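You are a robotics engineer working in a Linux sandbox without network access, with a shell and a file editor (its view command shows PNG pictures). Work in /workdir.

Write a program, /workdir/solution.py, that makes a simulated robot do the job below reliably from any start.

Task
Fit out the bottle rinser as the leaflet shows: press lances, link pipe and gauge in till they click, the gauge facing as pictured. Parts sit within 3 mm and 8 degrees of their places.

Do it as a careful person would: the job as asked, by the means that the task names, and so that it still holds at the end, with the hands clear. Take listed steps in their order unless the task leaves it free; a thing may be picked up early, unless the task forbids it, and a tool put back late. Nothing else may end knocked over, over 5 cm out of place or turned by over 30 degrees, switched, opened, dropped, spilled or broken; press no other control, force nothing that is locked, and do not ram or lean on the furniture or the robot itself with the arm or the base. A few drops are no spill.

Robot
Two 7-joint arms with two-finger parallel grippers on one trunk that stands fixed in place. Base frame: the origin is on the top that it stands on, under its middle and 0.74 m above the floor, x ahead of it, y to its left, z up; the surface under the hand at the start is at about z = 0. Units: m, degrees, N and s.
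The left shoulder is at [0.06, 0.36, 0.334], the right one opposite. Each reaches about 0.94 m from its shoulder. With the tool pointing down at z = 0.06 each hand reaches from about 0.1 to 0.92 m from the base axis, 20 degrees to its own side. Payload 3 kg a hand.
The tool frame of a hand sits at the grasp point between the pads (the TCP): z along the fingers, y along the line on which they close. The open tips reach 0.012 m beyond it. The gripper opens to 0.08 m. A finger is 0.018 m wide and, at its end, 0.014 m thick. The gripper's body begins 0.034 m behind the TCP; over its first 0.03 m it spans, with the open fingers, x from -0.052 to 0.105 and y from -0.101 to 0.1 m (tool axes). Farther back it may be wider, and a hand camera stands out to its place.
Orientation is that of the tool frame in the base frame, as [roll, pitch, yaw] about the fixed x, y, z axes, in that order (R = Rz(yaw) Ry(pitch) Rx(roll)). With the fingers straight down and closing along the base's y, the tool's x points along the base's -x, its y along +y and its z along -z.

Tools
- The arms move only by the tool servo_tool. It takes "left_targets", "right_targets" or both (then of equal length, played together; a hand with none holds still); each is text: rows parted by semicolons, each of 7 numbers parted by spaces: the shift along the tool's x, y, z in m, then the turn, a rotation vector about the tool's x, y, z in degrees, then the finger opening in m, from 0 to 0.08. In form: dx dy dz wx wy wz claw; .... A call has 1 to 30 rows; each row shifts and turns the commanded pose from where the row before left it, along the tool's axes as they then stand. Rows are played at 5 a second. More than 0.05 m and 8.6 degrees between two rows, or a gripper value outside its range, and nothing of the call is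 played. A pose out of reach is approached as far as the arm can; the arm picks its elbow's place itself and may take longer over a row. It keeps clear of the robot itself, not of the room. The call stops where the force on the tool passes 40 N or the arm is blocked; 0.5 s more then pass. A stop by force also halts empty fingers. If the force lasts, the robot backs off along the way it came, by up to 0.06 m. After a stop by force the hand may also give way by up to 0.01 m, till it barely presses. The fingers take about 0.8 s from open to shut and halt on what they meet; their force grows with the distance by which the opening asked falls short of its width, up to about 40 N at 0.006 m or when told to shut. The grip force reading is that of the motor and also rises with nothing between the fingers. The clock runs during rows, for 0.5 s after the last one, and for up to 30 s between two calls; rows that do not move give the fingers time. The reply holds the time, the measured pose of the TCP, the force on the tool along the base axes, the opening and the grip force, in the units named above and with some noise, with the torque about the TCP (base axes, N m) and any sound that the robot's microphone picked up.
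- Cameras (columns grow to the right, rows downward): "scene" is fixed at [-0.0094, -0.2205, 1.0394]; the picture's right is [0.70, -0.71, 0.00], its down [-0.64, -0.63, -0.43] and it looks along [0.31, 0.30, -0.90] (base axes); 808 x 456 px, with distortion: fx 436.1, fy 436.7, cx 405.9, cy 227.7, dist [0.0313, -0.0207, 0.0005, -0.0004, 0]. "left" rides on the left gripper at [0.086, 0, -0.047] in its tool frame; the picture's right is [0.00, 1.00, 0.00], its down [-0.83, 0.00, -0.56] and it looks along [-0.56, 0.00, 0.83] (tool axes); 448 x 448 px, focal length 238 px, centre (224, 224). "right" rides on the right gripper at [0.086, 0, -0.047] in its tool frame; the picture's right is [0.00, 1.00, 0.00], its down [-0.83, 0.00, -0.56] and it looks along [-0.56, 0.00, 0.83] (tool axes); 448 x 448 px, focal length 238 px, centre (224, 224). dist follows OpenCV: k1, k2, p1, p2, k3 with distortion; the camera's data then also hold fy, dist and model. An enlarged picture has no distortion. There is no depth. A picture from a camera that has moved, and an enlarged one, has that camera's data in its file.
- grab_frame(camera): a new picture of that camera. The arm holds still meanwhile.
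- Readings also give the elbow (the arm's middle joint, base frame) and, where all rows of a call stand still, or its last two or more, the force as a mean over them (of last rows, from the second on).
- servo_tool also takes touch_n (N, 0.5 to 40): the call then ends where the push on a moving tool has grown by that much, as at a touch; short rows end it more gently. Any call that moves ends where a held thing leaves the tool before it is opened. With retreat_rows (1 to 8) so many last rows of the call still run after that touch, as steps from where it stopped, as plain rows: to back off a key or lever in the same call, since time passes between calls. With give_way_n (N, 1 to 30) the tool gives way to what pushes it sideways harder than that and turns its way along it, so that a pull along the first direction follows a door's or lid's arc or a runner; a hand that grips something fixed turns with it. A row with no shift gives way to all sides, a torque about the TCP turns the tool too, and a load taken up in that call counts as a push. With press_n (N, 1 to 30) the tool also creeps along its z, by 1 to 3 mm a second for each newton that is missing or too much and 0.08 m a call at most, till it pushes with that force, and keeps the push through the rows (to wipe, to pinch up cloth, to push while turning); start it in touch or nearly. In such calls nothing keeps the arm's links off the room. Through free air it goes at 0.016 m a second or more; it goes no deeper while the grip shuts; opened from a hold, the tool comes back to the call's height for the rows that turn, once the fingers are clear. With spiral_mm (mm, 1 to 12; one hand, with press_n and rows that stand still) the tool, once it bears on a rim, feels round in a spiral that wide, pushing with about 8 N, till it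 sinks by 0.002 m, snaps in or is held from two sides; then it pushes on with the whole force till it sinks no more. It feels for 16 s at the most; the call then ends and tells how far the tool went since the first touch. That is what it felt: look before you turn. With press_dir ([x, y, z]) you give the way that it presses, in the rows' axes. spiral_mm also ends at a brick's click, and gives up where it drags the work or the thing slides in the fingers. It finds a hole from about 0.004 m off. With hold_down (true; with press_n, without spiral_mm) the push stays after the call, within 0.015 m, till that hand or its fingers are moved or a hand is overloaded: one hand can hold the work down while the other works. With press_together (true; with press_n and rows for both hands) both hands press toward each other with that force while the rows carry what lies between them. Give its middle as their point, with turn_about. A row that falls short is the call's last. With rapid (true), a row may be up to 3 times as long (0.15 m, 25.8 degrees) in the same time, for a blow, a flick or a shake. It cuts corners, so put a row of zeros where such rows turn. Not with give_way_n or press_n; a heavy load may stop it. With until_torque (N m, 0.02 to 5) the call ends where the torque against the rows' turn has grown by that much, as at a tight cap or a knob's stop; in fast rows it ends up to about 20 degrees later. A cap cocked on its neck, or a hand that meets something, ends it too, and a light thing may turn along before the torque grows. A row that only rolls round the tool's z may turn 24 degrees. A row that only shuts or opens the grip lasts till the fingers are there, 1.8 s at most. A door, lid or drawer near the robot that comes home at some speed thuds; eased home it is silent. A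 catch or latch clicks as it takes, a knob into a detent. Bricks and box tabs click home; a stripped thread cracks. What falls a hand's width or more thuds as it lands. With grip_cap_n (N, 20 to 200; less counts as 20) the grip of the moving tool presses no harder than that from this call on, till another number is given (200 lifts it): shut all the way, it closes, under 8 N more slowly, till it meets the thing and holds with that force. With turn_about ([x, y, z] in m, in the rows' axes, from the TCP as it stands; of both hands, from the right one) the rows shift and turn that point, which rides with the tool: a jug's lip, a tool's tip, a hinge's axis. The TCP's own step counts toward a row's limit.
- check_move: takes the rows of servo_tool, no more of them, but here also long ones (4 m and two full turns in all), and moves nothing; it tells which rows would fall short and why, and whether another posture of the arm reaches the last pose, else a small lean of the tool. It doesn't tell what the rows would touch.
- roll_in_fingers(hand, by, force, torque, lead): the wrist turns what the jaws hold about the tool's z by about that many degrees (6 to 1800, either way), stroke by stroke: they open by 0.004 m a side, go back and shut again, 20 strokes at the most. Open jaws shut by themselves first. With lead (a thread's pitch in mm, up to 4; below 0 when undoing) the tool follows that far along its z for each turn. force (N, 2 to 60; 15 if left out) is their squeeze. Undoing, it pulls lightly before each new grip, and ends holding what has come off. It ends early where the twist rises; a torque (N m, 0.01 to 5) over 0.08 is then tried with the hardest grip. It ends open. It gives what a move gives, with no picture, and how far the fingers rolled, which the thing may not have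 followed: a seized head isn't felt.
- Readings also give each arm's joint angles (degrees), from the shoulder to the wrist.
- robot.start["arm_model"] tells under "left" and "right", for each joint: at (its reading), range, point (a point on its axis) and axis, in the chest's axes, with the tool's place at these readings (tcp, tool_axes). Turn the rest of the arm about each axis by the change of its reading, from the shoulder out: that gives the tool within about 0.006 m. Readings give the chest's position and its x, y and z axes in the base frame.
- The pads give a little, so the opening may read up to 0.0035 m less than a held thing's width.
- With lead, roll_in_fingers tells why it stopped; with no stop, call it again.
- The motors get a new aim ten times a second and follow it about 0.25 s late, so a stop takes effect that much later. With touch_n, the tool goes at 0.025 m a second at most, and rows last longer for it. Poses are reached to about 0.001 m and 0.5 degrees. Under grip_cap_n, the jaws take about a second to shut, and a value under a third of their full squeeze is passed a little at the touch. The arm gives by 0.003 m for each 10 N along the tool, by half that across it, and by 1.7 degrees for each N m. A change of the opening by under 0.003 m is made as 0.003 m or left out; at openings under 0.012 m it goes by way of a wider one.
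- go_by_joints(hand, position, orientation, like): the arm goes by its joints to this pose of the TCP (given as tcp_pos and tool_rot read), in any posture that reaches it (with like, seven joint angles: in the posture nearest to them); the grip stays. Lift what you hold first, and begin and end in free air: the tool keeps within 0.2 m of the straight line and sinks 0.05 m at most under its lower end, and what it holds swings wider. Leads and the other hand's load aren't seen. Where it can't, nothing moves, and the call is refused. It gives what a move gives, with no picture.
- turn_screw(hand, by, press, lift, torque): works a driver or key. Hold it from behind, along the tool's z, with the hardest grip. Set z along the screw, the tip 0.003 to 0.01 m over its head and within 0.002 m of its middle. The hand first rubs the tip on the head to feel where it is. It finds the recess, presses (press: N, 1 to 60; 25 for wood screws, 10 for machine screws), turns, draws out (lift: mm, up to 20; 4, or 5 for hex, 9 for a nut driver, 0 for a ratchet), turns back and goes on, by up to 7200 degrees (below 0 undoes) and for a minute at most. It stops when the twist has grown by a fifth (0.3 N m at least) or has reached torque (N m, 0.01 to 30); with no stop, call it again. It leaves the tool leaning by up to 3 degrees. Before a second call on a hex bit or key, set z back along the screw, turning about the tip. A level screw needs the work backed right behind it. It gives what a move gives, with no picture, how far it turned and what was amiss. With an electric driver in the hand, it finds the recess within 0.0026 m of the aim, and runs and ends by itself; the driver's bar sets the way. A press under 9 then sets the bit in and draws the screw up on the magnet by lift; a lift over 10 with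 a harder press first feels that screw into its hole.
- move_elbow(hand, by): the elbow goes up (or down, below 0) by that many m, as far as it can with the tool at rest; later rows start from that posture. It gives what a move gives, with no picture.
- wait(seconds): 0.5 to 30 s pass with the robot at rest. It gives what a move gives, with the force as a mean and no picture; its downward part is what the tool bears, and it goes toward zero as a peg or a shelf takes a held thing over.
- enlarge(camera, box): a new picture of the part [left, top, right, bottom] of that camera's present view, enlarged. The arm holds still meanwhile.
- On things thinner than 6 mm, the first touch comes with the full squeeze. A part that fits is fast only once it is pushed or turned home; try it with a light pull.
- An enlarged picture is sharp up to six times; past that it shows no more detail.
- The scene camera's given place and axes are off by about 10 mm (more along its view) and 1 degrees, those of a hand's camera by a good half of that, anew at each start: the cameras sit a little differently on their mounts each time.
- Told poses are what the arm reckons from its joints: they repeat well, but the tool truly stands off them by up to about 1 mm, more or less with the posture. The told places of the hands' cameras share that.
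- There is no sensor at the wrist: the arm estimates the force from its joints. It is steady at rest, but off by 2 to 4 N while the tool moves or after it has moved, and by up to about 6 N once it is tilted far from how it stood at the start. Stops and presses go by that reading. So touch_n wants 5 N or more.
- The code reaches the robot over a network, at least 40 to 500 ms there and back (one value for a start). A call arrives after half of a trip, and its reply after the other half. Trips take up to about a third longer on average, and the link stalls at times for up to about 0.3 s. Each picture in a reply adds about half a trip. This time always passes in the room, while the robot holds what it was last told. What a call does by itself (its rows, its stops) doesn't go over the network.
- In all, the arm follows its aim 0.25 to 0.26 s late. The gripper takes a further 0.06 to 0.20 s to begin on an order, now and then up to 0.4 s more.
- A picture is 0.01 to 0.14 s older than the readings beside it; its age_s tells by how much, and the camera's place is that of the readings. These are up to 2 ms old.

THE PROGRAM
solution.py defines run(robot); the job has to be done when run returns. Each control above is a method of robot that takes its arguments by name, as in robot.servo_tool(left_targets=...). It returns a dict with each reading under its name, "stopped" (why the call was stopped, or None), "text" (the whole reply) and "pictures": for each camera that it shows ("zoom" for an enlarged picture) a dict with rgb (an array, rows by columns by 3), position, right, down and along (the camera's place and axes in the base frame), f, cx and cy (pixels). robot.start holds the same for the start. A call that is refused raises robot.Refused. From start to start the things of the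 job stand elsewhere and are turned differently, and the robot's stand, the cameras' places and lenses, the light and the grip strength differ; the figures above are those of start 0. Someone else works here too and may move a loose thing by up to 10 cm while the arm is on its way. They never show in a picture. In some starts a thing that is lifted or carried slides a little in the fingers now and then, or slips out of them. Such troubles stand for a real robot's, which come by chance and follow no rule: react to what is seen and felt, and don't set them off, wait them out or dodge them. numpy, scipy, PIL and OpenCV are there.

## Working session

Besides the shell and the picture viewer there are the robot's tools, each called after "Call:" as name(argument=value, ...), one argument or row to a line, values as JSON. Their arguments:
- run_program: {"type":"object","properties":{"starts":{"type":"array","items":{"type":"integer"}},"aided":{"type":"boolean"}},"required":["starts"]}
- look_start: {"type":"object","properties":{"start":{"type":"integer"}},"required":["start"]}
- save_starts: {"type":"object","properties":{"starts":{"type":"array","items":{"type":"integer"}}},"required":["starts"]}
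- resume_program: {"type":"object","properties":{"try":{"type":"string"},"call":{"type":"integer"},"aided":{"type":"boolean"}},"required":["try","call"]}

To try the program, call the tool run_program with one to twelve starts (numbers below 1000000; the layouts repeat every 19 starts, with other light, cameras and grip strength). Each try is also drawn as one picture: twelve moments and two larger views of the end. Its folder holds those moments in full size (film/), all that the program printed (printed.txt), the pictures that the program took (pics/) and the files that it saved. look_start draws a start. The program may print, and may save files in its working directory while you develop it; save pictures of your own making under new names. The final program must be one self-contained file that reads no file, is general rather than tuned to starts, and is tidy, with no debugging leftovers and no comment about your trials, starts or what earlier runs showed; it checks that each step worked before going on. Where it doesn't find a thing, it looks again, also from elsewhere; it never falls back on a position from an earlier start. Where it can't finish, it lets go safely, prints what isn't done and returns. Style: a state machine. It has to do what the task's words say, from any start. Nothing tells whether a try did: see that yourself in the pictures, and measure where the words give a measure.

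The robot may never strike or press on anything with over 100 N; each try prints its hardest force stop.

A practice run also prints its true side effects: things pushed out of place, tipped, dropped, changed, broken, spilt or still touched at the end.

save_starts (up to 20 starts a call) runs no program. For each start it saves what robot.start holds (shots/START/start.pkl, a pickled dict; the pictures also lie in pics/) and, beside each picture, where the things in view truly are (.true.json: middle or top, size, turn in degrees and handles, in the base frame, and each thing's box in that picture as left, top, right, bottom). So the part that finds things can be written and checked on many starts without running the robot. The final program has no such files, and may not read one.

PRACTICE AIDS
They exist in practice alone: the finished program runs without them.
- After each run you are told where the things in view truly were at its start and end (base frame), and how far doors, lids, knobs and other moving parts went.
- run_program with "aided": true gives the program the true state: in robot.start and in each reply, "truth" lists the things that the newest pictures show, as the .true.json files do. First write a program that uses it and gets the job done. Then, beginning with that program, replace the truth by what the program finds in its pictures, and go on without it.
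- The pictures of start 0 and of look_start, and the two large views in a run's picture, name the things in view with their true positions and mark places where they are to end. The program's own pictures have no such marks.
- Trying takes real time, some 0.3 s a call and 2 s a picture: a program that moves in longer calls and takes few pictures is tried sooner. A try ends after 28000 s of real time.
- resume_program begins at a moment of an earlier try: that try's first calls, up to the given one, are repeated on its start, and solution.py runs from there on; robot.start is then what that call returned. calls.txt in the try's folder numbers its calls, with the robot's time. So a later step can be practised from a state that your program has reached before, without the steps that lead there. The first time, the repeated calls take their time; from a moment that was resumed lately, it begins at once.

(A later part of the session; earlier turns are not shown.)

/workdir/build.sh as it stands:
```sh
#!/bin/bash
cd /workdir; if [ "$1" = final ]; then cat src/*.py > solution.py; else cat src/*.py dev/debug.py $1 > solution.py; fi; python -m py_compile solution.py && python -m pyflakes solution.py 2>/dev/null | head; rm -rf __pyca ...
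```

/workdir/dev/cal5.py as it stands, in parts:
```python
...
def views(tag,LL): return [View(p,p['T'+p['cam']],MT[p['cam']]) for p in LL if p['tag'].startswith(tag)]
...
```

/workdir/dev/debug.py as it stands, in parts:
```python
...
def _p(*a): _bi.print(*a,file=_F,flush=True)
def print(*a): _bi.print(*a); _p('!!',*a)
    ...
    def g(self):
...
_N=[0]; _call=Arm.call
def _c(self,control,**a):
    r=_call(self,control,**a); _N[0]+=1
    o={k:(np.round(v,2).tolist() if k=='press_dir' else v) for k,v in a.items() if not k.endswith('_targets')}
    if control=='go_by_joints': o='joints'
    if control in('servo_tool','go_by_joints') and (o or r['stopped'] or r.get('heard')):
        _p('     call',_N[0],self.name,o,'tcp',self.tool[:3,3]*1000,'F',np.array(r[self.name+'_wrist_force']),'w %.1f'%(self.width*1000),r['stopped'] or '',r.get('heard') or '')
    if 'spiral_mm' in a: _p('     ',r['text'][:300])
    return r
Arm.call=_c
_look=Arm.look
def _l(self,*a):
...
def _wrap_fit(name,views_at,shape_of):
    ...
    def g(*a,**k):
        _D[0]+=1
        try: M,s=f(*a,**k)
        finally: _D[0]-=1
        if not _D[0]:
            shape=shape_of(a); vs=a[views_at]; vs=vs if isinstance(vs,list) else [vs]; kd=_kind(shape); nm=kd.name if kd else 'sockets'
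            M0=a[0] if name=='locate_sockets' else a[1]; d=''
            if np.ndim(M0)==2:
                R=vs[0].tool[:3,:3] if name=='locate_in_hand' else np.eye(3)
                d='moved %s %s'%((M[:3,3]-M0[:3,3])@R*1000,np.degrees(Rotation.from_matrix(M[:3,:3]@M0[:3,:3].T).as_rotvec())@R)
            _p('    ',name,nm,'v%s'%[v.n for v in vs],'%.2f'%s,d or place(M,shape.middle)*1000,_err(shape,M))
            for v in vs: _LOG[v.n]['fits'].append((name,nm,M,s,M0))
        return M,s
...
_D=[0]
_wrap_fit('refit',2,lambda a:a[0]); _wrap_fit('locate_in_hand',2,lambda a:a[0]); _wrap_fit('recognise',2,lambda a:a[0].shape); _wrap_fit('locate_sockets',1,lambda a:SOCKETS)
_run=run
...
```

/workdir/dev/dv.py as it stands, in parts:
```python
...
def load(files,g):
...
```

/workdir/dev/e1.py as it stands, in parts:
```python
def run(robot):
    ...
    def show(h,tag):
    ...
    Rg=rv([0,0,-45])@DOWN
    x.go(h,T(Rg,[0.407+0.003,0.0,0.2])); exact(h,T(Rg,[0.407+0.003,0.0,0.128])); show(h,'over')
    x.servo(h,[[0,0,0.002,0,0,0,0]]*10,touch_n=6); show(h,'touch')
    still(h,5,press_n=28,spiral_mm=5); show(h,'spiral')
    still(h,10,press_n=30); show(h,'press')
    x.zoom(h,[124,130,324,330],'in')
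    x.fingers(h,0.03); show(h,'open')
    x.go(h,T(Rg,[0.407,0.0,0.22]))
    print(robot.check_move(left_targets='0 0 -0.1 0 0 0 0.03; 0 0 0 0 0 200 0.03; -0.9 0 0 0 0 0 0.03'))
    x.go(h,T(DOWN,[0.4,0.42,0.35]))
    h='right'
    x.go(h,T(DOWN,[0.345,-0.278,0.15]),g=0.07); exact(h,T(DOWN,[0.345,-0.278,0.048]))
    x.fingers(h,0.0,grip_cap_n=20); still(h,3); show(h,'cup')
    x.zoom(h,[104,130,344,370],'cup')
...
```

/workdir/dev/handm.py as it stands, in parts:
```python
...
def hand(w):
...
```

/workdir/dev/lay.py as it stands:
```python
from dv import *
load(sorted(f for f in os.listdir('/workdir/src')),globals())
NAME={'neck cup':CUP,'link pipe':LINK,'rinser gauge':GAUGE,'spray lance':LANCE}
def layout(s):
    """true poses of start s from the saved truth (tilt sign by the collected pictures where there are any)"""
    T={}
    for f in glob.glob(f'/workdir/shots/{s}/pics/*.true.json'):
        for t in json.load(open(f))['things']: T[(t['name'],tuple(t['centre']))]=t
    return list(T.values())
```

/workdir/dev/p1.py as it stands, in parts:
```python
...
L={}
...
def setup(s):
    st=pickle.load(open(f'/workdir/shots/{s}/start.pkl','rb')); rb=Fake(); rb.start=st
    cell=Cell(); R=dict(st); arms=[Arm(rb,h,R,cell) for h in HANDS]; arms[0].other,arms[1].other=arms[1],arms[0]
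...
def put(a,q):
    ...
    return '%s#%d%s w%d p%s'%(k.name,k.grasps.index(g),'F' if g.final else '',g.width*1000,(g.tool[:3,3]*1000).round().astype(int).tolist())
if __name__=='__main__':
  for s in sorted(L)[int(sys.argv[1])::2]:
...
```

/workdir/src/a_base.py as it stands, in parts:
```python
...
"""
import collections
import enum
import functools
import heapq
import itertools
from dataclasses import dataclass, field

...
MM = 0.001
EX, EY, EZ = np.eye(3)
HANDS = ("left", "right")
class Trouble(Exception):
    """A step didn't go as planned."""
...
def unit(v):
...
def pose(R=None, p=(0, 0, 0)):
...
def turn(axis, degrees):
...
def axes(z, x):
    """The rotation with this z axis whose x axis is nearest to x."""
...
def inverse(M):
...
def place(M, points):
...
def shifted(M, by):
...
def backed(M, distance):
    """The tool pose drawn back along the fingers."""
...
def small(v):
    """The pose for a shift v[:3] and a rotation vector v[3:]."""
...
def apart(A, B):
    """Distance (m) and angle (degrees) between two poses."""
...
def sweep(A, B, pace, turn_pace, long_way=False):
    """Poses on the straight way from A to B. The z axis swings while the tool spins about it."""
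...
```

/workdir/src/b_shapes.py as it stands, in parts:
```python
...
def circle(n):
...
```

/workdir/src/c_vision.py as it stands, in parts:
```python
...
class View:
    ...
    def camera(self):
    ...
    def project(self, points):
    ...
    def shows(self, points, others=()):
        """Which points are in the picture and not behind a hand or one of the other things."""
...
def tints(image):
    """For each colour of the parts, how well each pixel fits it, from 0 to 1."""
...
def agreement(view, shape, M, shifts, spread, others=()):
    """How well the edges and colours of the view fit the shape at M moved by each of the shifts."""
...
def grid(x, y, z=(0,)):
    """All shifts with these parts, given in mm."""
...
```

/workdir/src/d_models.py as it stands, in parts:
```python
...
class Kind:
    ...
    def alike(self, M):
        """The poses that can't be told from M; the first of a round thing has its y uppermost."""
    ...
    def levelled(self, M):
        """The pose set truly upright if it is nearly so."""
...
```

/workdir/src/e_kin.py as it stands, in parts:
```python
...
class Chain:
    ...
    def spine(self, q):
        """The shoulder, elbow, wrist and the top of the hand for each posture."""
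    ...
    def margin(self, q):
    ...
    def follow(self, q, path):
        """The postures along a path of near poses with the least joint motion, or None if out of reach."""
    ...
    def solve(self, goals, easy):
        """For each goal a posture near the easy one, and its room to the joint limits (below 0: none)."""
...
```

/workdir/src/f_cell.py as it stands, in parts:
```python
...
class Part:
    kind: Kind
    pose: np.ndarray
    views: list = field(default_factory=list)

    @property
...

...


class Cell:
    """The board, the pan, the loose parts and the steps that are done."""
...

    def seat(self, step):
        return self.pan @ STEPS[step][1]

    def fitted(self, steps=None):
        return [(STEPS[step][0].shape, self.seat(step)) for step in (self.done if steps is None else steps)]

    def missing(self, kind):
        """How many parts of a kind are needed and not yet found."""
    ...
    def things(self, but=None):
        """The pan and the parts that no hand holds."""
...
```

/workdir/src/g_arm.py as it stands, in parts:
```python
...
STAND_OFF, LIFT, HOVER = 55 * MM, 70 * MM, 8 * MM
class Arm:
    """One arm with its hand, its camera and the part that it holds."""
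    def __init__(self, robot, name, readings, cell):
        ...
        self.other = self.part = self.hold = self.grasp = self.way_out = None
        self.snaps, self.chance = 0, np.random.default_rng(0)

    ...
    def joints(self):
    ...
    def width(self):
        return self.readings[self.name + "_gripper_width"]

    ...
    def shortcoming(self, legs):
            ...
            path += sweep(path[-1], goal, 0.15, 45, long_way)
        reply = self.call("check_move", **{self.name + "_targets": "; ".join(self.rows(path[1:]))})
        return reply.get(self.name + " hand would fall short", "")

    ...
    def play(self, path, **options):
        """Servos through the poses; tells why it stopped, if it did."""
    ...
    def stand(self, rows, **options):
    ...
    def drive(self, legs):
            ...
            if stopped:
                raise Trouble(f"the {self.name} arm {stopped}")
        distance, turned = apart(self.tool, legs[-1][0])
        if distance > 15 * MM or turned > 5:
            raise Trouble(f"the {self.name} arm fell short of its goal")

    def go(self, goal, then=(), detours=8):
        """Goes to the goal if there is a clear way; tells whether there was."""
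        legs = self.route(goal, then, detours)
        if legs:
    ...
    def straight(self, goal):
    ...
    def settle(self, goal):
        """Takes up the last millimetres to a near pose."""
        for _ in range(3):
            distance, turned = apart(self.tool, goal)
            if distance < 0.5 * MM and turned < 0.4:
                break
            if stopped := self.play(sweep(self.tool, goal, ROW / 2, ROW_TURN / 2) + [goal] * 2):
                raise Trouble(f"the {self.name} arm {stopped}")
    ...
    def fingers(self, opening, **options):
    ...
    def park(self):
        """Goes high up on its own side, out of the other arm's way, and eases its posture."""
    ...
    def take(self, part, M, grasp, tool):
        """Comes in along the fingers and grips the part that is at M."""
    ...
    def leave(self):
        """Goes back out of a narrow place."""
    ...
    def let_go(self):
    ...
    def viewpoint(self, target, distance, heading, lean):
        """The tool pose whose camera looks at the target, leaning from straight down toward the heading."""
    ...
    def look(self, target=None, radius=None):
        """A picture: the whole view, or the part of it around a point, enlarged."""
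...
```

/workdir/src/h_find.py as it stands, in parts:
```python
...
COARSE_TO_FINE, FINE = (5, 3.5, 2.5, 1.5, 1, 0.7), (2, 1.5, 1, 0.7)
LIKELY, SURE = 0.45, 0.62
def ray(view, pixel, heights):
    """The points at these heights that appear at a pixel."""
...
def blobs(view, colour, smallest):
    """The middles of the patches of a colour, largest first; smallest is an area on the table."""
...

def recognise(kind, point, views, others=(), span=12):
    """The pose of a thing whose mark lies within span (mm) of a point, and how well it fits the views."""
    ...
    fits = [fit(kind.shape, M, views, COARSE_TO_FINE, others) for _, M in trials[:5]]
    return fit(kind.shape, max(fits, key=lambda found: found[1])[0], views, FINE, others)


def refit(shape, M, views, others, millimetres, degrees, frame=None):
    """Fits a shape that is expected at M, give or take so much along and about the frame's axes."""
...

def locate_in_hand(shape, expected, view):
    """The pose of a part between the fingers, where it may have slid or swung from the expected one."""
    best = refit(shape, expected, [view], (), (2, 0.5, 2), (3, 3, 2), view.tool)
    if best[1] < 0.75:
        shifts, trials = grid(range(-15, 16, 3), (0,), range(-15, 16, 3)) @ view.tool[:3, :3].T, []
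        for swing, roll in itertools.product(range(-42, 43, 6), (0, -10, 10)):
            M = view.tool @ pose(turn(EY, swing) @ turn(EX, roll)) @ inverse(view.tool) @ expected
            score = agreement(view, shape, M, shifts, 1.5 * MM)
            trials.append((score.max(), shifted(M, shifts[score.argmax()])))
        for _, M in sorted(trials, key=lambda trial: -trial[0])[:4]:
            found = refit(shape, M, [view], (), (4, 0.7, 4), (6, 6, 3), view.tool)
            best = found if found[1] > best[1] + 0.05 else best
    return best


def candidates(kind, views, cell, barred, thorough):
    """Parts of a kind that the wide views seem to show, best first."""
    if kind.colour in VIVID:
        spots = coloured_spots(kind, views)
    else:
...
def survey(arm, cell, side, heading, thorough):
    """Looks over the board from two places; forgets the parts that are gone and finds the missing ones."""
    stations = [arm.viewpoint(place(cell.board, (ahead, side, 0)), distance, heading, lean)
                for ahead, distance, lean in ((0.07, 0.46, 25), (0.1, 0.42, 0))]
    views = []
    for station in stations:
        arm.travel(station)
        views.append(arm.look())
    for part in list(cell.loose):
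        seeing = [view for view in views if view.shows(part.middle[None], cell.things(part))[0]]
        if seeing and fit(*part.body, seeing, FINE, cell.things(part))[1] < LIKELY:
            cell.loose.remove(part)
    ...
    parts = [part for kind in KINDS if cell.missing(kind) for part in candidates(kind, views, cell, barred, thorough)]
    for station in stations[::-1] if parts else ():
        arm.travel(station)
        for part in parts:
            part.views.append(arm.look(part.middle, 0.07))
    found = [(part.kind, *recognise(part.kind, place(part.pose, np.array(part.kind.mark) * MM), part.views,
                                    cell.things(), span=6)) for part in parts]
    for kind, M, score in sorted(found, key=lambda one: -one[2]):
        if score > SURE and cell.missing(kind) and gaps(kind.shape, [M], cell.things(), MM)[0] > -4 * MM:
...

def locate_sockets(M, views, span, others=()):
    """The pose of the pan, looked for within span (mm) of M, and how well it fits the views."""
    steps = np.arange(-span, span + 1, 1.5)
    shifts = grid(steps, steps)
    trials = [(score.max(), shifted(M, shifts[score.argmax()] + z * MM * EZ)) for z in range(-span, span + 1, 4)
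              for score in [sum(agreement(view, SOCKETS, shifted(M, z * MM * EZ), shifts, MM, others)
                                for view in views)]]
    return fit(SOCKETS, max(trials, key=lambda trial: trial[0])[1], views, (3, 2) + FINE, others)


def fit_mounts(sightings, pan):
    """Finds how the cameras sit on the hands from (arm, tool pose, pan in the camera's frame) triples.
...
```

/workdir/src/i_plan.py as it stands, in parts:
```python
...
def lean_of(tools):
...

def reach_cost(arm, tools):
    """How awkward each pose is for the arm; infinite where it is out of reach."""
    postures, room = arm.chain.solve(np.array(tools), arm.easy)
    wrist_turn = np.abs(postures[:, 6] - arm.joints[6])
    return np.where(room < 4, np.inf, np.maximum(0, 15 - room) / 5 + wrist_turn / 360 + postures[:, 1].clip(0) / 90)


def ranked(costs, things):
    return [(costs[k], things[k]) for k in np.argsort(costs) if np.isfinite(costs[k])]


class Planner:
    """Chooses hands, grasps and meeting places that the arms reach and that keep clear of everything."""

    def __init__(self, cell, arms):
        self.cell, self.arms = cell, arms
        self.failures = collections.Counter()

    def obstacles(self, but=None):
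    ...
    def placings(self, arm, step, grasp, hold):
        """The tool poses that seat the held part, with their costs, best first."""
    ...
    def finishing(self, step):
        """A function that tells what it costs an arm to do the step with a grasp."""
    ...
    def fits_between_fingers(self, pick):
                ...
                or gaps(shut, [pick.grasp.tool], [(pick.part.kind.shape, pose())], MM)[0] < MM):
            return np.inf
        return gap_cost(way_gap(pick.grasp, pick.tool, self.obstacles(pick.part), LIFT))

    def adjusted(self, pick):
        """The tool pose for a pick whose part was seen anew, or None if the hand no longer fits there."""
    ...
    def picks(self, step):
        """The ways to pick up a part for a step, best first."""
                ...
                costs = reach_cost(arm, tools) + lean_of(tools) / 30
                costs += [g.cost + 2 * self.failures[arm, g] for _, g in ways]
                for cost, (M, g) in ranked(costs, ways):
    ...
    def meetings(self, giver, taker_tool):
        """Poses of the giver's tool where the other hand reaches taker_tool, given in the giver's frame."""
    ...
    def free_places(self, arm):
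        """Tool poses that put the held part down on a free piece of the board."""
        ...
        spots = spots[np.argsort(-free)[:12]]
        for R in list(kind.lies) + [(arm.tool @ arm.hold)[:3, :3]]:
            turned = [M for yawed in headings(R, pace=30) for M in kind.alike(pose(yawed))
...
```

```bash
cd /workdir && python - <<'E'
s=open('src/h_find.py').read()
s=s.replace('''def recognise(kind, point, views, others=(), span=12):''','''def dial_shows(M, views):
    """Above 0 if the views show the gauge's dial on the side where the pose has it, below 0 if on the other."""
    evidence = 0.0
    for view, side in itertools.product(views, (-1, 1)):
        face = place(M, (circle(24)[:, [0, 2, 1]] * 15 + [0, 11.5 * side, 34]) * MM)
        facing = side * M[:3, 1] @ unit(view.camera[:3, 3] - face.mean(0))
        u, v = view.project(face[view.shows(face)])[0].astype(int).T
        evidence += side * max(0, facing - 0.15) * np.sum(view.tints["dial"][v, u] - view.tints["black"][v, u]) / 24
    return evidence


def righted(kind, M, views):
    """The pose, turned round if it is a gauge whose dial shows on the other side."""
    return M @ pose(turn(EZ, 180)) if kind is GAUGE and dial_shows(M, views) < -0.03 else M


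def recognise(kind, point, views, others=(), span=12):''')
s=s.replace('''    return fit(kind.shape, max(fits, key=lambda found: found[1])[0], views, FINE, others)
''','''    return fit(kind.shape, righted(kind, max(fits, key=lambda found: found[1])[0], views), views, FINE, others)
''')
a=s.index('def locate_in_hand'); b=s.index('def candidates')
s=s[:a]+'''def locate_in_hand(shape, expected, view):
    """The pose of a part between the fingers, where it may have slid or swung from the expected one."""
    def merit(found):
        distance, turned = apart(expected, found[0])
        return found[1] - 5 * distance - 0.003 * turned

    fits = [refit(shape, expected, [view], (), (2, 0.5, 2), (3, 3, 2), view.tool)]
    if fits[0][1] < 0.72:
        shifts, trials = grid(range(-15, 16, 3), (0,), range(-15, 16, 3)) @ view.tool[:3, :3].T, []
        for swing, roll in itertools.product(range(-42, 43, 6), (0, -10, 10)):
            M = view.tool @ pose(turn(EY, swing) @ turn(EX, roll)) @ inverse(view.tool) @ expected
            score = agreement(view, shape, M, shifts, 1.5 * MM)
            trials.append((shifted(M, shifts[score.argmax()]), score.max()))
        fits += [refit(shape, M, [view], (), (4, 0.7, 4), (6, 6, 3), view.tool)
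                 for M, _ in sorted(trials, key=merit)[-6:]]
    return max(fits, key=merit)


'''+s[b:]
a=s.index('    stations = [arm.viewpoint'); b=s.index('    for part in list(cell.loose):')
s=s[:a]+'''    views = []
    for ahead, distance, lean in ((0.07, 0.46, 25), (0.1, 0.42, 0), (0.12, 0.42, 22), (0.12, 0.36, 8), (0.04, 0.4, -12)):
        if len(views) < 2 and arm.go(arm.viewpoint(place(cell.board, (ahead, side, 0)), distance, heading, lean)):
            views.append(arm.look())
    if len(views) < 2:
        return
'''+s[b:]
s=s.replace('''    for station in stations[::-1] if parts else ():
        arm.travel(station)
        for part in parts:
            part.views.append(arm.look(part.middle, 0.07))
    found = [(part.kind, *recognise(part.kind, place(part.pose, np.array(part.kind.mark) * MM), part.views,
                                    cell.things(), span=6)) for part in parts]
''','''    closer = [[arm.look(part.middle, 0.07) for part in parts] for view in views[::-1] if parts and arm.go(view.tool)]
    found = [(part.kind, *recognise(part.kind, place(part.pose, np.array(part.kind.mark) * MM), pair, cell.things(), 6))
             for part, pair in zip(parts, zip(*closer))]
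''')
s=s.replace('''def locate_sockets(M, views, span, others=()):
    """The pose of the pan, looked for within span (mm) of M, and how well it fits the views."""
    steps = np.arange(-span, span + 1, 1.5)
    shifts = grid(steps, steps)
    trials = [(score.max(), shifted(M, shifts[score.argmax()] + z * MM * EZ)) for z in range(-span, span + 1, 4)
              for score in [sum(agreement(view, SOCKETS, shifted(M, z * MM * EZ), shifts, MM, others)
                                for view in views)]]
    return fit(SOCKETS, max(trials, key=lambda trial: trial[0])[1], views, (3, 2) + FINE, others)
''','''def locate_sockets(M, view):
    """The pose of the pan, looked for within 2 cm of M, and how well it fits the view."""
    shifts, trials = grid(*[np.arange(-21, 22, 1.5)] * 2), []
    for z in range(-20, 21, 4):
        level = shifted(M, z * MM * EZ)
        score = agreement(view, SOCKETS, level, shifts, MM)
        trials.append((score.max(), shifted(level, shifts[score.argmax()])))
    trials.sort(key=lambda trial: -trial[0])
    return max((fit(SOCKETS, M, [view], (3, 2) + FINE) for _, M in trials[:2]), key=lambda found: found[1])
''')
open('src/h_find.py','w').write(s)

s=open('src/f_cell.py').read()
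s=s.replace("    views: list = field(default_factory=list)\n","")
s=s.replace('''    def seat(self, step):
        return self.pan @ STEPS[step][1]

    def fitted(self, steps=None):
        return [(STEPS[step][0].shape, self.seat(step)) for step in (self.done if steps is None else steps)]
''','''    def set_pan(self, M):
        self.pan = pose(axes(EZ, M[:3, 0]), (*M[:2, 3], SOCKET_HEIGHT))

    def seat(self, step):
        return self.pan @ STEPS[step][1]

    def fitted(self, but=None, pan=None):
        return [(STEPS[step][0].shape, (self.pan if pan is None else pan) @ STEPS[step][1])
                for step in self.done - {but}]
''')
open('src/f_cell.py','w').write(s)
s=open('src/a_base.py').read()
s=s.replace("from dataclasses import dataclass, field","from dataclasses import dataclass").replace("import collections\n","import collections\nimport contextlib\n")
open('src/a_base.py','w').write(s)

s=open('src/i_plan.py').read()
a=s.index('def reach_cost'); b=s.index('def ranked')
s=s[:a]+'''def reach_cost(arm, tools):
    """How awkward each pose is for the arm; infinite where it is out of reach."""
    tools = np.array(tools)
    postures, room = arm.chain.solve(tools, arm.easy)
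    cost = np.maximum(0, 15 - room) / 5 + np.abs(postures[:, 6] - arm.joints[6]) / 360 + postures[:, 1].clip(0) / 90
    for M in arm.setbacks:
        turned = Rotation.from_matrix(tools[:, :3, :3] @ M[:3, :3].T).magnitude()
        cost += 2 * np.exp(-np.sum((tools[:, :3, 3] - M[:3, 3]) ** 2, 1) / 0.08 ** 2 - (turned / 0.35) ** 2)
    wrist_gap = np.linalg.norm(arm.chain.spine(postures)[:, 2:] - arm.other.shoulder, axis=2).min(1)
    return np.where((room < 4) | (wrist_gap < 0.19), np.inf, cost)


'''+s[b:]
s=s.replace("        self.failures = collections.Counter()\n","")
s=s.replace("costs += [g.cost + 2 * self.failures[arm, g] for _, g in ways]","costs += [g.cost for _, g in ways]")
s=s.replace('''        for R in list(kind.lies) + [(arm.tool @ arm.hold)[:3, :3]]:''','''        for R in kind.lies:''')
open('src/i_plan.py','w').write(s)

s=open('src/g_arm.py').read()
s=s.replace("self.snaps, self.chance = 0, np.random.default_rng(0)","self.snaps, self.setbacks, self.chance = 0, [], np.random.default_rng(0)")
s=s.replace('''        for _ in range(3):
            distance, turned = apart(self.tool, goal)
            if distance < 0.5 * MM and turned < 0.4:
                break
''','''        for _ in range(2):
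            distance, turned = apart(self.tool, goal)
            if distance < 0.6 * MM and turned < 0.5:
                return
''').replace('''                raise Trouble(f"the {self.name} arm {stopped}")

    def feel(self, goal, force=8):
        """Goes slowly toward a pose; tells whether a touch ended the move."""
        return bool(self.play(sweep(self.tool, goal, 4 * MM, 1) + [goal], touch_n=force))
''','''                raise Trouble(f"the {self.name} arm {stopped}")
        if apart(self.tool, goal)[0] > 3 * MM:
            raise Trouble(f"the {self.name} arm fell short of its goal")

    def feel(self, goal, force=8, pace=4 * MM):
        """Goes slowly toward a pose; tells whether a touch ended the move."""
        return bool(self.play(sweep(self.tool, goal, pace, 1) + [goal], touch_n=force))
''')
open('src/g_arm.py','w').write(s)
E
cat > src/j_job.py <<'E'


# ---------------------------------------------------------------- the job

State = enum.Enum("State", "WITHDRAW FIND_PAN CALIBRATE CHOOSE SEARCH APPROACH PICK_UP CARRY PRESENT TAKE_OVER "
                           "SET_DOWN ALIGN INSERT PRESS RELEASE VERIFY INSPECT RECOVER GIVE_UP END")
MOST_TROUBLES, MOST_STATES = 12, 120


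class Job:
    """The state machine. Each state is a method of the same name that returns the next state."""

    def __init__(self, robot):
        self.cell, readings = Cell(), dict(robot.start)
        self.arms = left, right = [Arm(robot, name, readings, self.cell) for name in HANDS]
        left.other, right.other = right, left
        self.planner = Planner(self.cell, self.arms)
        self.arm = right
        self.calibrated = self.searched = False
        self.step = self.pick = self.taking = self.goal = None

    def run(self, state=State.WITHDRAW):
        troubles, states = collections.Counter(), collections.Counter()
        while state is not State.END:
            states[self.step] += 1
            if troubles[self.step] > MOST_TROUBLES or states[self.step] > MOST_STATES:
                state = State.GIVE_UP
            try:
                state = getattr(self, state.name.lower())()
            except Trouble as trouble:
                print(f"{state.name.lower()}: {trouble}")
                troubles[self.step] += 1
                state = State.RECOVER

    @property
    def kind(self):
        return STEPS[self.step][0]

    def use(self, arm):
        """Makes this the working arm, with the other one out of its way."""
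        self.arm = arm
        arm.other.park()

    # ---- getting ready

    def withdraw(self):
        for arm in self.arms:
            arm.park()
        return State.FIND_PAN

    def find_pan(self):
        arm, cell, best = self.arm, self.cell, (None, LIKELY)
        for side, lean in itertools.product((0, -0.2, 0.2), (0, 25)):
            if best[1] < SURE and arm.go(arm.viewpoint(np.array([0.36, side, 0]), 0.45, 0, lean)):
                view = arm.look()
                for pixel in blobs(view, PAN.colour, PAN.patch)[:4]:
                    point = ray(view, pixel, [SOCKET_HEIGHT + PAN.mark[2] * MM])[0]
                    closer = [arm.look(point, 0.2)]
                    M, _ = recognise(PAN, point, closer, span=16)
                    best = max(best, fit(PAN.shape, M, closer, FINE, cell.fitted(pan=M)), key=lambda found: found[1])
                    if best[1] > SURE:
                        break
        if best[0] is None:
            raise Trouble("the pan isn't in sight")
        cell.set_pan(best[0])
        if self.calibrated:
            return State.CHOOSE
        cell.board = cell.pan @ BOARD_UNDER_PAN
        return State.CALIBRATE

    def calibrate(self):
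        """Shows the sockets to each camera from several sides, which tells how it sits on its hand."""
        cell, sightings = self.cell, []
        for arm in (self.arm, self.arm.other):
            self.use(arm)
            inward, count = -np.sign(arm.shoulder[1]), 0
            for heading, lean in ((0, 0), (0, 34), (70, 34), (130, 30), (-70, 25), (35, 20), (100, 15), (-35, 30)):
                if count < 5 and arm.go(arm.viewpoint(cell.pan[:3, 3], 0.22, inward * heading, lean), detours=0):
                    view = arm.look(cell.pan[:3, 3], 0.11)
                    M, score = locate_sockets(cell.pan, view)
                    if score > 0.68:
                        sightings.append((arm, view.tool, inverse(view.camera) @ M))
                        cell.pan, count = fit_mounts(sightings, cell.pan), count + 1
            if count < 3:
                raise Trouble(f"the {arm.name} camera doesn't find the sockets")
        cell.board, self.calibrated = cell.pan @ BOARD_UNDER_PAN, True
        return State.CHOOSE

    def choose(self):
        self.step = min(set(range(len(STEPS))) - self.cell.done, default=None)
        if self.arm.part:
            return State.CARRY
        if self.step is None:
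            return State.INSPECT
        if self.searched and any(part.kind is self.kind for part in self.cell.loose):
            return State.APPROACH
        return State.SEARCH

    def search(self):
        """Surveys the board, and then looks from further places as long as a part is missing."""
        for k, (side, heading) in enumerate(((0, 0), (-0.2, 0), (0.2, 0), (0, 40), (0, -40), (-0.2, -50), (0.2, 50))):
            if side or heading:
                self.use(self.arms[0] if side > 0 or heading < 0 and not side else self.arms[1])
            survey(self.arm, self.cell, side, heading, thorough=k > 0)
            if not any(self.cell.missing(kind) for kind in KINDS):
                break
        if not any(part.kind is self.kind for part in self.cell.loose):
            raise Trouble(f"no {self.kind.name} is in sight")
        self.searched = True
        return State.APPROACH

    # ---- fetching a part

    def approach(self):
        for self.pick in itertools.islice(self.planner.picks(self.step), 30):
            tool = self.pick.tool
            self.use(self.pick.arm)
            self.arm.fingers(self.pick.grasp.opening)
            if self.arm.go(backed(tool, STAND_OFF), then=[tool, shifted(tool, LIFT * EZ)]):
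                return State.PICK_UP
        self.cell.loose = [part for part in self.cell.loose if part.kind is not self.kind]
        raise Trouble(f"no hand gets at the {self.kind.name}")

    def pick_up(self):
        arm, pick, part, kind = self.arm, self.pick, self.pick.part, self.kind
        view = arm.look(part.middle, kind.shape.radius + 12 * MM)
        M, score = refit(kind.shape, pick.pose, [view], self.cell.things(part), 1.5, 1.5)
        if score < SURE or righted(kind, M, [view]) is not M:
            self.cell.loose.remove(part)
            raise Trouble(f"the {kind.name} isn't where it was")
        part.pose = pick.pose = kind.levelled(M)
        tool = self.planner.adjusted(pick)
        if tool is None:
            arm.setbacks.append(pick.tool)
            return State.APPROACH
        arm.take(part, pick.pose, pick.grasp, tool)
        self.cell.loose.remove(part)
        arm.way_out = shifted(arm.tool, LIFT * EZ)
        arm.leave()
        return State.CARRY

    @staticmethod
    def examine(arm):
        """Sees how the part sits in the fingers; tells whether it has slid."""
        kind, expected = arm.part.kind, arm.tool @ arm.hold
        if not arm.grips:
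            raise Trouble(f"the {kind.name} has slipped out")
        view = arm.look(place(expected, kind.shape.middle), kind.shape.radius + 12 * MM)
        M, score = locate_in_hand(kind.shape, expected, view)
        if score < LIKELY:
            return None
        arm.hold = inverse(arm.tool) @ M
        distance, turned = apart(M, expected)
        return distance > 3 * MM or turned > 5

    def carry(self):
        arm = self.arm
        if self.examine(arm) is None or arm.part.kind is not self.kind:
            return State.SET_DOWN
        for _, tool in itertools.islice(self.planner.placings(arm, self.step, arm.grasp, arm.hold), 8):
            if arm.go(shifted(tool, (self.kind.travel + HOVER) * EZ), then=[tool, backed(tool, STAND_OFF)]):
                return State.ALIGN
        return State.PRESENT

    def present(self):
        """Holds the part out to the other hand, and brings that one up to it."""
        giver, taker = self.arm, self.arm.other
        takings = self.planner.takings(giver, self.kind, giver.grasp, giver.hold, self.planner.finishing(self.step))
        for grasp, M in itertools.islice(takings, 4):
            taker.park()
            taker.fingers(grasp.opening)
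            for meeting in itertools.islice(self.planner.meetings(giver, M @ grasp.tool), 6):
                tool = meeting @ M @ grasp.tool
                if giver.go(meeting, [backed(meeting, STAND_OFF)]) and taker.go(backed(tool, STAND_OFF), [tool]):
                    self.taking = grasp, inverse(giver.hold) @ M
                    return State.TAKE_OVER
        return State.SET_DOWN

    def take_over(self):
        giver, taker, (grasp, spin), shape = self.arm, self.arm.other, self.taking, self.kind.shape
        if self.examine(giver):
            return State.PRESENT
        M = giver.tool @ giver.hold @ spin
        view = taker.look(place(M, shape.middle), shape.radius + 12 * MM)
        M, score = refit(shape, M, [view], (), 1.5, 1.5)
        if score < LIKELY:
            raise Trouble(f"the {taker.name} camera doesn't find the {self.kind.name}")
        taker.take(giver.part, M, grasp, M @ grasp.tool)
        self.arm = taker
        giver.let_go()
        giver.park()
        return State.CARRY

    def set_down(self):
        """Lays the part on a free piece of the board, to be picked up in a better way."""
        arm, part = self.arm, self.arm.part
        self.use(arm)
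        for tool in itertools.islice(self.planner.free_places(arm), 20):
            if arm.go(shifted(tool, 20 * MM * EZ), then=[tool, backed(tool, STAND_OFF)]):
                arm.feel(shifted(tool, -4 * MM * EZ), force=6)
                part.pose = arm.tool @ arm.hold
                self.cell.loose.append(part)
                arm.let_go()
                return State.CHOOSE
        raise Trouble(f"there is no place to put the {part.kind.name} down")

    # ---- fitting a part

    def sight_pan(self, view, others=()):
        """The pan's pose as this view shows it, or None; follows the pan if it has slid."""
        cell = self.cell
        pan, score = refit(SOCKETS, cell.pan, [view], cell.fitted() + list(others), 1.5, 0.4)
        if score < LIKELY:
            return None
        if np.linalg.norm(pan[:2, 3] - cell.pan[:2, 3]) > 1.5 * MM:
            cell.set_pan(pan)
        return pan

    def align(self):
        """Sees the part and the sockets from the same place and sets the part right over its seat."""
        arm, kind = self.arm, self.kind
        if self.examine(arm) is not False:
            return State.CARRY
        held = arm.tool @ arm.hold
        view = arm.look(self.cell.seat(self.step)[:3, 3] + (0.6 * kind.travel + 15 * MM) * EZ, 75 * MM)
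        pan = self.sight_pan(view, [(kind.shape, held)])
        if pan is None:
            print("The pan isn't where it was.")
            return State.FIND_PAN
        seat = min(kind.alike(pan @ STEPS[self.step][1]), key=lambda M: apart(M, held)[1])
        self.goal = seat @ inverse(arm.hold)
        arm.settle(shifted(self.goal, (kind.travel + HOVER) * EZ))
        return State.INSERT

    @property
    def is_in(self):
        return self.arm.tool[2, 3] - self.goal[2, 3] < 4 * MM

    def lower(self):
        """Lowers the part till it touches."""
        if not self.arm.feel(shifted(self.arm.tool, (self.goal[2, 3] - self.arm.tool[2, 3] - 6 * MM) * EZ), force=7):
            raise Trouble(f"the {self.kind.name} has passed its place")

    def insert(self):
        arm = self.arm
        arm.way_out, arm.snaps = arm.tool, 0
        self.lower()
        if not self.is_in:
            arm.press(14)
        if not self.is_in:
            arm.press(12, rows=3, spiral_mm=5)
        if not self.is_in:
            self.lower()
        if not (self.is_in and arm.grips):
            raise Trouble(f"the {self.kind.name} doesn't go into its place")
        return State.PRESS if self.kind.clicks else State.RELEASE

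    def press(self):
        arm = self.arm
        for force in (22, 30):
            if not arm.snaps:
                arm.press(force)
        if not arm.snaps:
            arm.feel(shifted(arm.tool, -14 * MM * EZ), force=38, pace=MM)
        if not arm.snaps:
            raise Trouble(f"the {self.kind.name} doesn't click")
        return State.RELEASE

    def release(self):
        self.cell.done.add(self.step)
        self.arm.let_go()
        return State.VERIFY

    def seen_in_place(self, steps, view):
        """Those of the steps whose parts this view shows within 3 mm and 8 degrees of their places."""
        pan, seen = self.sight_pan(view), set()
        for step in () if pan is None else steps:
            kind, seat = STEPS[step][0], pan @ STEPS[step][1]
            M, score = refit(kind.shape, seat, [view], [(PAN.shape, pan)] + self.cell.fitted(step, pan), 2, 3)
            distance, turned = apart(M, seat)
            if score > LIKELY and distance < 3 * MM and turned < 8 and righted(kind, M, [view]) is M:
                seen.add(step)
        return seen

    def confirm(self, steps):
        """Looks at the rinser from several sides till each of the steps is seen to be done; reopens the others."""
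        arm, cell, open_steps = self.arm, self.cell, set(steps)
        inward = -np.sign(arm.shoulder[1])
        for heading, lean in ((0, 35), (60, 45), (0, 0), (120, 35), (-40, 35)):
            target = cell.pan[:3, 3] + 20 * MM * EZ
            if open_steps and arm.go(arm.viewpoint(target, 0.26, inward * heading, lean)):
                open_steps -= self.seen_in_place(open_steps, arm.look(target, 0.125))
        cell.done -= open_steps
        if open_steps:
            raise Trouble("not seen in place: " + ", ".join(STEPS[step][0].name for step in open_steps))

    def verify(self):
        middle = place(self.cell.seat(self.step), self.kind.shape.middle)
        if not self.seen_in_place([self.step], self.arm.look(middle, 75 * MM)):
            self.confirm([self.step])
        return State.CHOOSE

    # ---- ending

    def inspect(self):
        self.confirm(self.cell.done)
        for arm in self.arms:
            arm.park()
        print("The rinser is fitted out.")
        return State.END

    def recover(self):
        """Frees the hands after a trouble, the empty one first."""
        for arm in sorted(self.arms, key=lambda a: a.part is not None):
            arm.setbacks.append(arm.tool)
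            arm.stand(2)
            if arm.part and not arm.grips:
                arm.part = None
            if not arm.part and arm.grasp:
                arm.fingers(arm.grasp.opening)
            arm.leave()
        self.searched &= self.arm.part is not None
        self.use(self.arm)
        return State.CHOOSE if self.calibrated else State.FIND_PAN

    def give_up(self):
        """Puts down what is held, withdraws and tells what is left to do."""
        for arm in self.arms:
            with contextlib.suppress(Trouble):
                if arm.part:
                    self.arm = arm
                    self.set_down()
            with contextlib.suppress(Trouble):
                if arm.part:
                    arm.feel(shifted(arm.tool, -arm.tool[2, 3] * EZ), force=6)
                    arm.let_go()
            with contextlib.suppress(Trouble):
                arm.park()
        left = collections.Counter(kind.name for step, (kind, _) in enumerate(STEPS) if step not in self.cell.done)
        print("Not fitted: " + (", ".join(f"{count} x {name}" for name, count in left.items()) or "nothing") + ".")
        return State.END


def run(robot):
    Job(robot).run()
E
sed -i "s/_wrap_fit('locate_sockets',1,/_wrap_fit('locate_sockets',1,/; s/vs=vs if isinstance(vs,list) else \[vs\]/vs=list(vs) if isinstance(vs,(list,tuple)) else [vs]/" dev/debug.py && python - <<'E'
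s=open('/workdir/dev/debug.py').read()
s=s.replace("""    if 'spiral_mm' in a:""","""    if control=='check_move' and 'short' in r['text'] and 'joint' not in r['text']: _p('     check',_N[0],r['text'][:200])
    if 'spiral_mm' in a:""")
s=s.replace("_look=Arm.look","""_route=Arm.route
def _r(self,goal,*a,**k):
    t=_tm.process_time(); legs=_route(self,goal,*a,**k)
    if not legs or len(legs)>3 or _tm.process_time()-t>4: _p('     route',self.name,goal[:3,3]*1000,'lean %.0f'%lean_of(goal),legs and len(legs),'cpu %.0f'%(_tm.process_time()-t))
    return legs
Arm.route=_r
_look=Arm.look""")
open('/workdir/dev/debug.py','w').write(s)
E
./build.sh
```

```text
(no output)
```

```bash
cd /workdir && python - <<'E'
s=open('src/i_plan.py').read()
s=s.replace('''        for R in kind.lies:''','''        for R in [*kind.lies, (arm.tool @ arm.hold)[:3, :3]]:''')
open('src/i_plan.py','w').write(s)
s=open('src/j_job.py').read()
s=s.replace('''        """Sees how the part sits in the fingers; tells whether it has slid."""''','''        """Sees how the part sits in the fingers; tells how far it has slid, infinitely far if it doesn't show."""''')
s=s.replace('''            return None
        arm.hold = inverse(arm.tool) @ M
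        distance, turned = apart(M, expected)
        return distance > 3 * MM or turned > 5
''','''            return np.inf
        arm.hold = inverse(arm.tool) @ M
        return np.linalg.norm(place(M, kind.shape.points) - place(expected, kind.shape.points), axis=1).max()
''')
s=s.replace("if self.examine(arm) is None or","if np.isinf(self.examine(arm)) or")
s=s.replace("""        if self.examine(giver):
            return State.PRESENT""","""        if self.examine(giver) > SLID:
            return State.CARRY""")
s=s.replace("if self.examine(arm) is not False:","if self.examine(arm) > SLID:")
s=s.replace("MOST_TROUBLES, MOST_STATES = 12, 120","MOST_TROUBLES, MOST_STATES = 12, 120\nSLID = 5 * MM")
s=s.replace('''        if not arm.snaps:
            raise Trouble(f"the {self.kind.name} doesn't click")''','''        if not arm.snaps and not arm.feel(shifted(self.goal, 8 * MM * EZ), force=6, pace=MM):
            raise Trouble(f"the {self.kind.name} doesn't click, and a light pull lifts it")''')
open('src/j_job.py','w').write(s)
E
cat > dev/sim.py <<'E'
from p1 import *
import builtins
class Rob:
    class Refused(Exception): pass
    def __init__(s,st): s.start=st; s.n=0; s.swings=0; s.low=99
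    def servo_tool(s,**k):
        h='left' if 'left_targets' in k else 'right'; a=s.A[h]; T=a.tool; path=[]
        for r in k[h+'_targets'].split(';'):
            v=np.array(r.split(),float); N=T@small(np.r_[v[:3],np.radians(v[3:6])]); path+=sweep(T,N,0.015,4); T=N
        q=a.joints
        for P in path:
            r=a.chain.follow(q,[P])
            if r is None: break
            q=r[0]
        put(a,q); s.low=min(s.low,a.chain.margin(q)); s.n+=1
        a.readings[h+'_gripper_width']=v[6] if v[6]>0 else a.grasp.width
        return dict(stopped=None)
    def go_by_joints(s,hand,like,**k): put(s.A[hand],np.array(like)); s.swings+=1; return dict(stopped=None)
    def check_move(s,**k): return {}
class V:
    tool=np.eye(4)
Arm.look=lambda s,*a:V()
refit=lambda shape,M,*a:(M,0.9); locate_in_hand=lambda shape,M,v:(M,0.9); righted=lambda k,M,v:M
def _ins(s): s.arm.straight(s.goal); return State.RELEASE
Job.insert=_ins
Job.inspect=lambda s:(s.withdraw(),State.END)[1]
def _search(s):
    s.cell.loose=[p for p in s.all if not any(p is d for d in s.used)]; s.searched=True; return State.APPROACH
Job.search=_search
_rel=Job.release
def _release(s): s.used.append(s.arm.part); return _rel(s)
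Job.release=_release
LOG=[]
for n in('approach','present','set_down','carry','take_over'):
    def w(n,f):
        def g(s):
            t=time.time(); r=f(s)
            if n=='approach': LOG.append('%d%s%s'%(s.step,s.arm.name[0],'' if s.pick.grasp.final and lean_of(s.pick.tool)<1 else '(w%d l%d)'%(s.pick.grasp.width*1000,lean_of(s.pick.tool))))
            elif n=='set_down': LOG.append('SETDOWN')
            elif n=='present': LOG.append('meet%s'%s.arm.tool[:3,3].round(2).tolist() if r is State.TAKE_OVER else 'nomeet')
            if time.time()-t>10: LOG.append('%s:%ds'%(n,time.time()-t))
            return r
        setattr(Job,n,g)
    w(n,getattr(Job,n))
print=lambda *a:LOG.append('!!'+' '.join(map(str,a)))
def make(s):
    st=pickle.load(open(f'/workdir/shots/{s}/start.pkl','rb')); rb=Rob(st); J=Job(rb); rb.A={a.name:a for a in J.arms}; c=J.cell
    c.pan=L[s][0]; c.board=c.pan@BOARD_UNDER_PAN; c.surveyed=J.calibrated=J.searched=True
    J.all=[Part(NAME[n],M) for n,M in L[s][1]]; J.used=[]; c.loose=list(J.all)
    for a in J.arms: put(a,a.easy)
    LOG.clear(); return J,rb
if __name__=='__main__':
    for s in map(int,sys.argv[1:]):
        J,rb=make(s); t=time.time(); J.run(State.CHOOSE)
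        builtins.print(s,' '.join(LOG),'| swings',rb.swings,'low %.0f'%rb.low,'%.0fs'%(time.time()-t),flush=True)
E
cd dev; export OMP_NUM_THREADS=1; (timeout 570 python sim.py 0 2 4 6 8 10 12 14 16 18 > o0.txt 2>&1 & timeout 570 python sim.py 1 3 5 7 9 11 13 15 17 > o1.txt 2>&1; wait); sort -n o0.txt o1.txt | cut -c1-420
```

```text
                                 ~~~~~^^^^^^^^^^^^^^
                                 ~~~~~^^^^^^^^^^^^^^
    J,rb=make(s); t=time.time(); J.run(State.CHOOSE)
    J,rb=make(s); t=time.time(); J.run(State.CHOOSE)
  File "/workdir/dev/sim.py", line 54, in <module>
  File "/workdir/dev/sim.py", line 54, in <module>
  File "c_vision.py", line 143, in fit
  File "c_vision.py", line 143, in fit
  File "h_find.py", line 77, in <genexpr>
  File "h_find.py", line 77, in <genexpr>
  File "h_find.py", line 77, in refit
  File "h_find.py", line 77, in refit
  File "j_job.py", line 128, in pick_up
  File "j_job.py", line 128, in pick_up
  File "j_job.py", line 30, in run
  File "j_job.py", line 30, in run
AttributeError: 'V' object has no attribute 'f'
AttributeError: 'V' object has no attribute 'f'
Traceback (most recent call last):
Traceback (most recent call last):
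```

```bash
cd /workdir/dev; sed -i 's/^refit=lambda.*/import lay; lay.refit=lambda shape,M,*a:(M,0.9); lay.locate_in_hand=lambda shape,M,v:(M,0.9); lay.righted=lambda k,M,v:M/; s/^print=lambda/lay.print=lambda/' sim.py; sed -i 's/^Job.insert=_ins/Job.insert=_ins; Job.verify=lambda s:State.CHOOSE/' sim.py; export OMP_NUM_THREADS=1; (timeout 570 python sim.py 0 2 4 6 8 10 12 14 16 18 > o0.txt 2>&1 & timeout 570 python sim.py 1 3 5 7 9 11 13 15 17 > o1.txt 2>&1; wait); sort -n o0.txt o1.txt | cut -c1-420
```

```text
0 0r 1r 2r 3l 4l 5l 6l(w17 l4) meet[0.4, -0.12, 0.2] 7r(w48 l0) approach:11s meet[0.4, -0.0, 0.2] nomeet SETDOWN 7l(w48 l11) nomeet SETDOWN set_down:14s 7l(w48 l0) meet[0.4, 0.0, 0.2] | swings 9 low 2 57s
1 0r 1l 2r 3r 4r 5l(w50 l15) 6l(w70 l5) meet[0.4, -0.0, 0.2] 7l(w48 l17) meet[0.4, -0.0, 0.2] | swings 11 low 6 24s
2 0r 1l 2l 3r 4r 5l 6l(w17 l5) nomeet SETDOWN 6r(w17 l10) meet[0.4, -0.0, 0.2] 7l(w16 l0) meet[0.4, -0.0, 0.2] | swings 7 low 6 31s
3 0l 1r 2r 3r 4r 5l 6l(w17 l3) meet[0.33, -0.12, 0.2] 7r(w16 l0) meet[0.4, -0.12, 0.2] | swings 6 low 12 29s
4 0r 1l 2l 3r 4r 5l(w50 l15) 6l(w14 l25) 7l(w16 l0) meet[0.4, 0.0, 0.2] | swings 6 low 9 18s
5 0l 1r 2r 3r 4r 5l 6l(w70 l4) meet[0.4, 0.12, 0.2] 7r(w16 l0) meet[0.27, 0.0, 0.2] | swings 9 low 6 27s
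6 0l 1r 2r 3r 4l 5l 6r(w70 l5) meet[0.27, 0.0, 0.2] 7r(w16 l0) meet[0.27, 0.0, 0.2] | swings 6 low 13 30s
7 0r 1r 2r 3l 4l 5l 6r(w17 l26) meet[0.4, 0.0, 0.2] 7r(w48 l19) nomeet SETDOWN 7l(w48 l0) meet[0.33, 0.0, 0.2] !!take_over: the left arm has no clear way up !!recover: the left arm has no clear way up !!recover: the left arm has no clear way up !!recover: the left arm has no clear way up !!recover: the left arm has no clear way up !!recover: the left arm has no clear way up !!recover: the left arm has no clear way up
8 0l 1r 2r 3r 4r 5l 6r(w70 l4) meet[0.33, -0.12, 0.2] 7l(w16 l1) meet[0.4, -0.0, 0.2] | swings 6 low 6 37s
9 0r 1l 2r 3r 4l 5l 6l(w17 l12) meet[0.27, -0.0, 0.2] 7r(w16 l0) meet[0.4, -0.12, 0.2] | swings 6 low 10 30s
10 0r 1l 2r 3r 4l 5l 6l(w70 l5) meet[0.33, 0.12, 0.2] 7l(w48 l20) approach:19s meet[0.4, -0.0, 0.2] | swings 6 low 11 47s
11 0r 1r 2r 3l 4l 5l(w50 l15) 6l(w17 l8) meet[0.4, 0.12, 0.2] 7r(w16 l0) meet[0.4, 0.0, 0.2] | swings 10 low 11 30s
12 0l 1r 2r 3r 4r 5l 6r(w17 l11) meet[0.33, -0.12, 0.2] 7r(w16 l0) meet[0.27, 0.0, 0.2] | swings 5 low 16 29s
13 0l 1r 2r 3r 4l 5l 6l(w70 l5) meet[0.4, 0.0, 0.2] 7r(w48 l20) meet[0.4, 0.12, 0.2] | swings 7 low 5 33s
14 0l 1r 2r 3r 4l 5l 6r(w17 l4) meet[0.33, -0.12, 0.2] 7r(w16 l0) meet[0.27, 0.0, 0.2] | swings 5 low 14 35s
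15 0r 1l 2r 3r 4l 5r(w50 l35) 6l(w70 l4) meet[0.4, -0.0, 0.2] 7r(w16 l1) meet[0.27, -0.0, 0.2] | swings 3 low 10 36s
16 0r 1l 2r 3r 4l 5l 6r(w70 l5) meet[0.4, -0.0, 0.2] 7l(w48 l20) approach:19s meet[0.4, 0.12, 0.2] nomeet SETDOWN !!approach: the right arm fell short of its goal 7r(w48 l2) nomeet SETDOWN 7r(w48 l20) meet[0.4, -0.12, 0.2] | swings 8 low 5 72s
17 0l 1r 2r 3r 4l 5r 6l(w17 l5) meet[0.33, 0.12, 0.2] 7r(w16 l0) meet[0.4, 0.0, 0.2] | swings 7 low 14 33s
18 0r 1r 2l 3l 4l 5l 6l(w17 l4) meet[0.4, 0.0, 0.2] 7l(w48 l17) meet[0.4, -0.0, 0.2] | swings 9 low 12 28s
```

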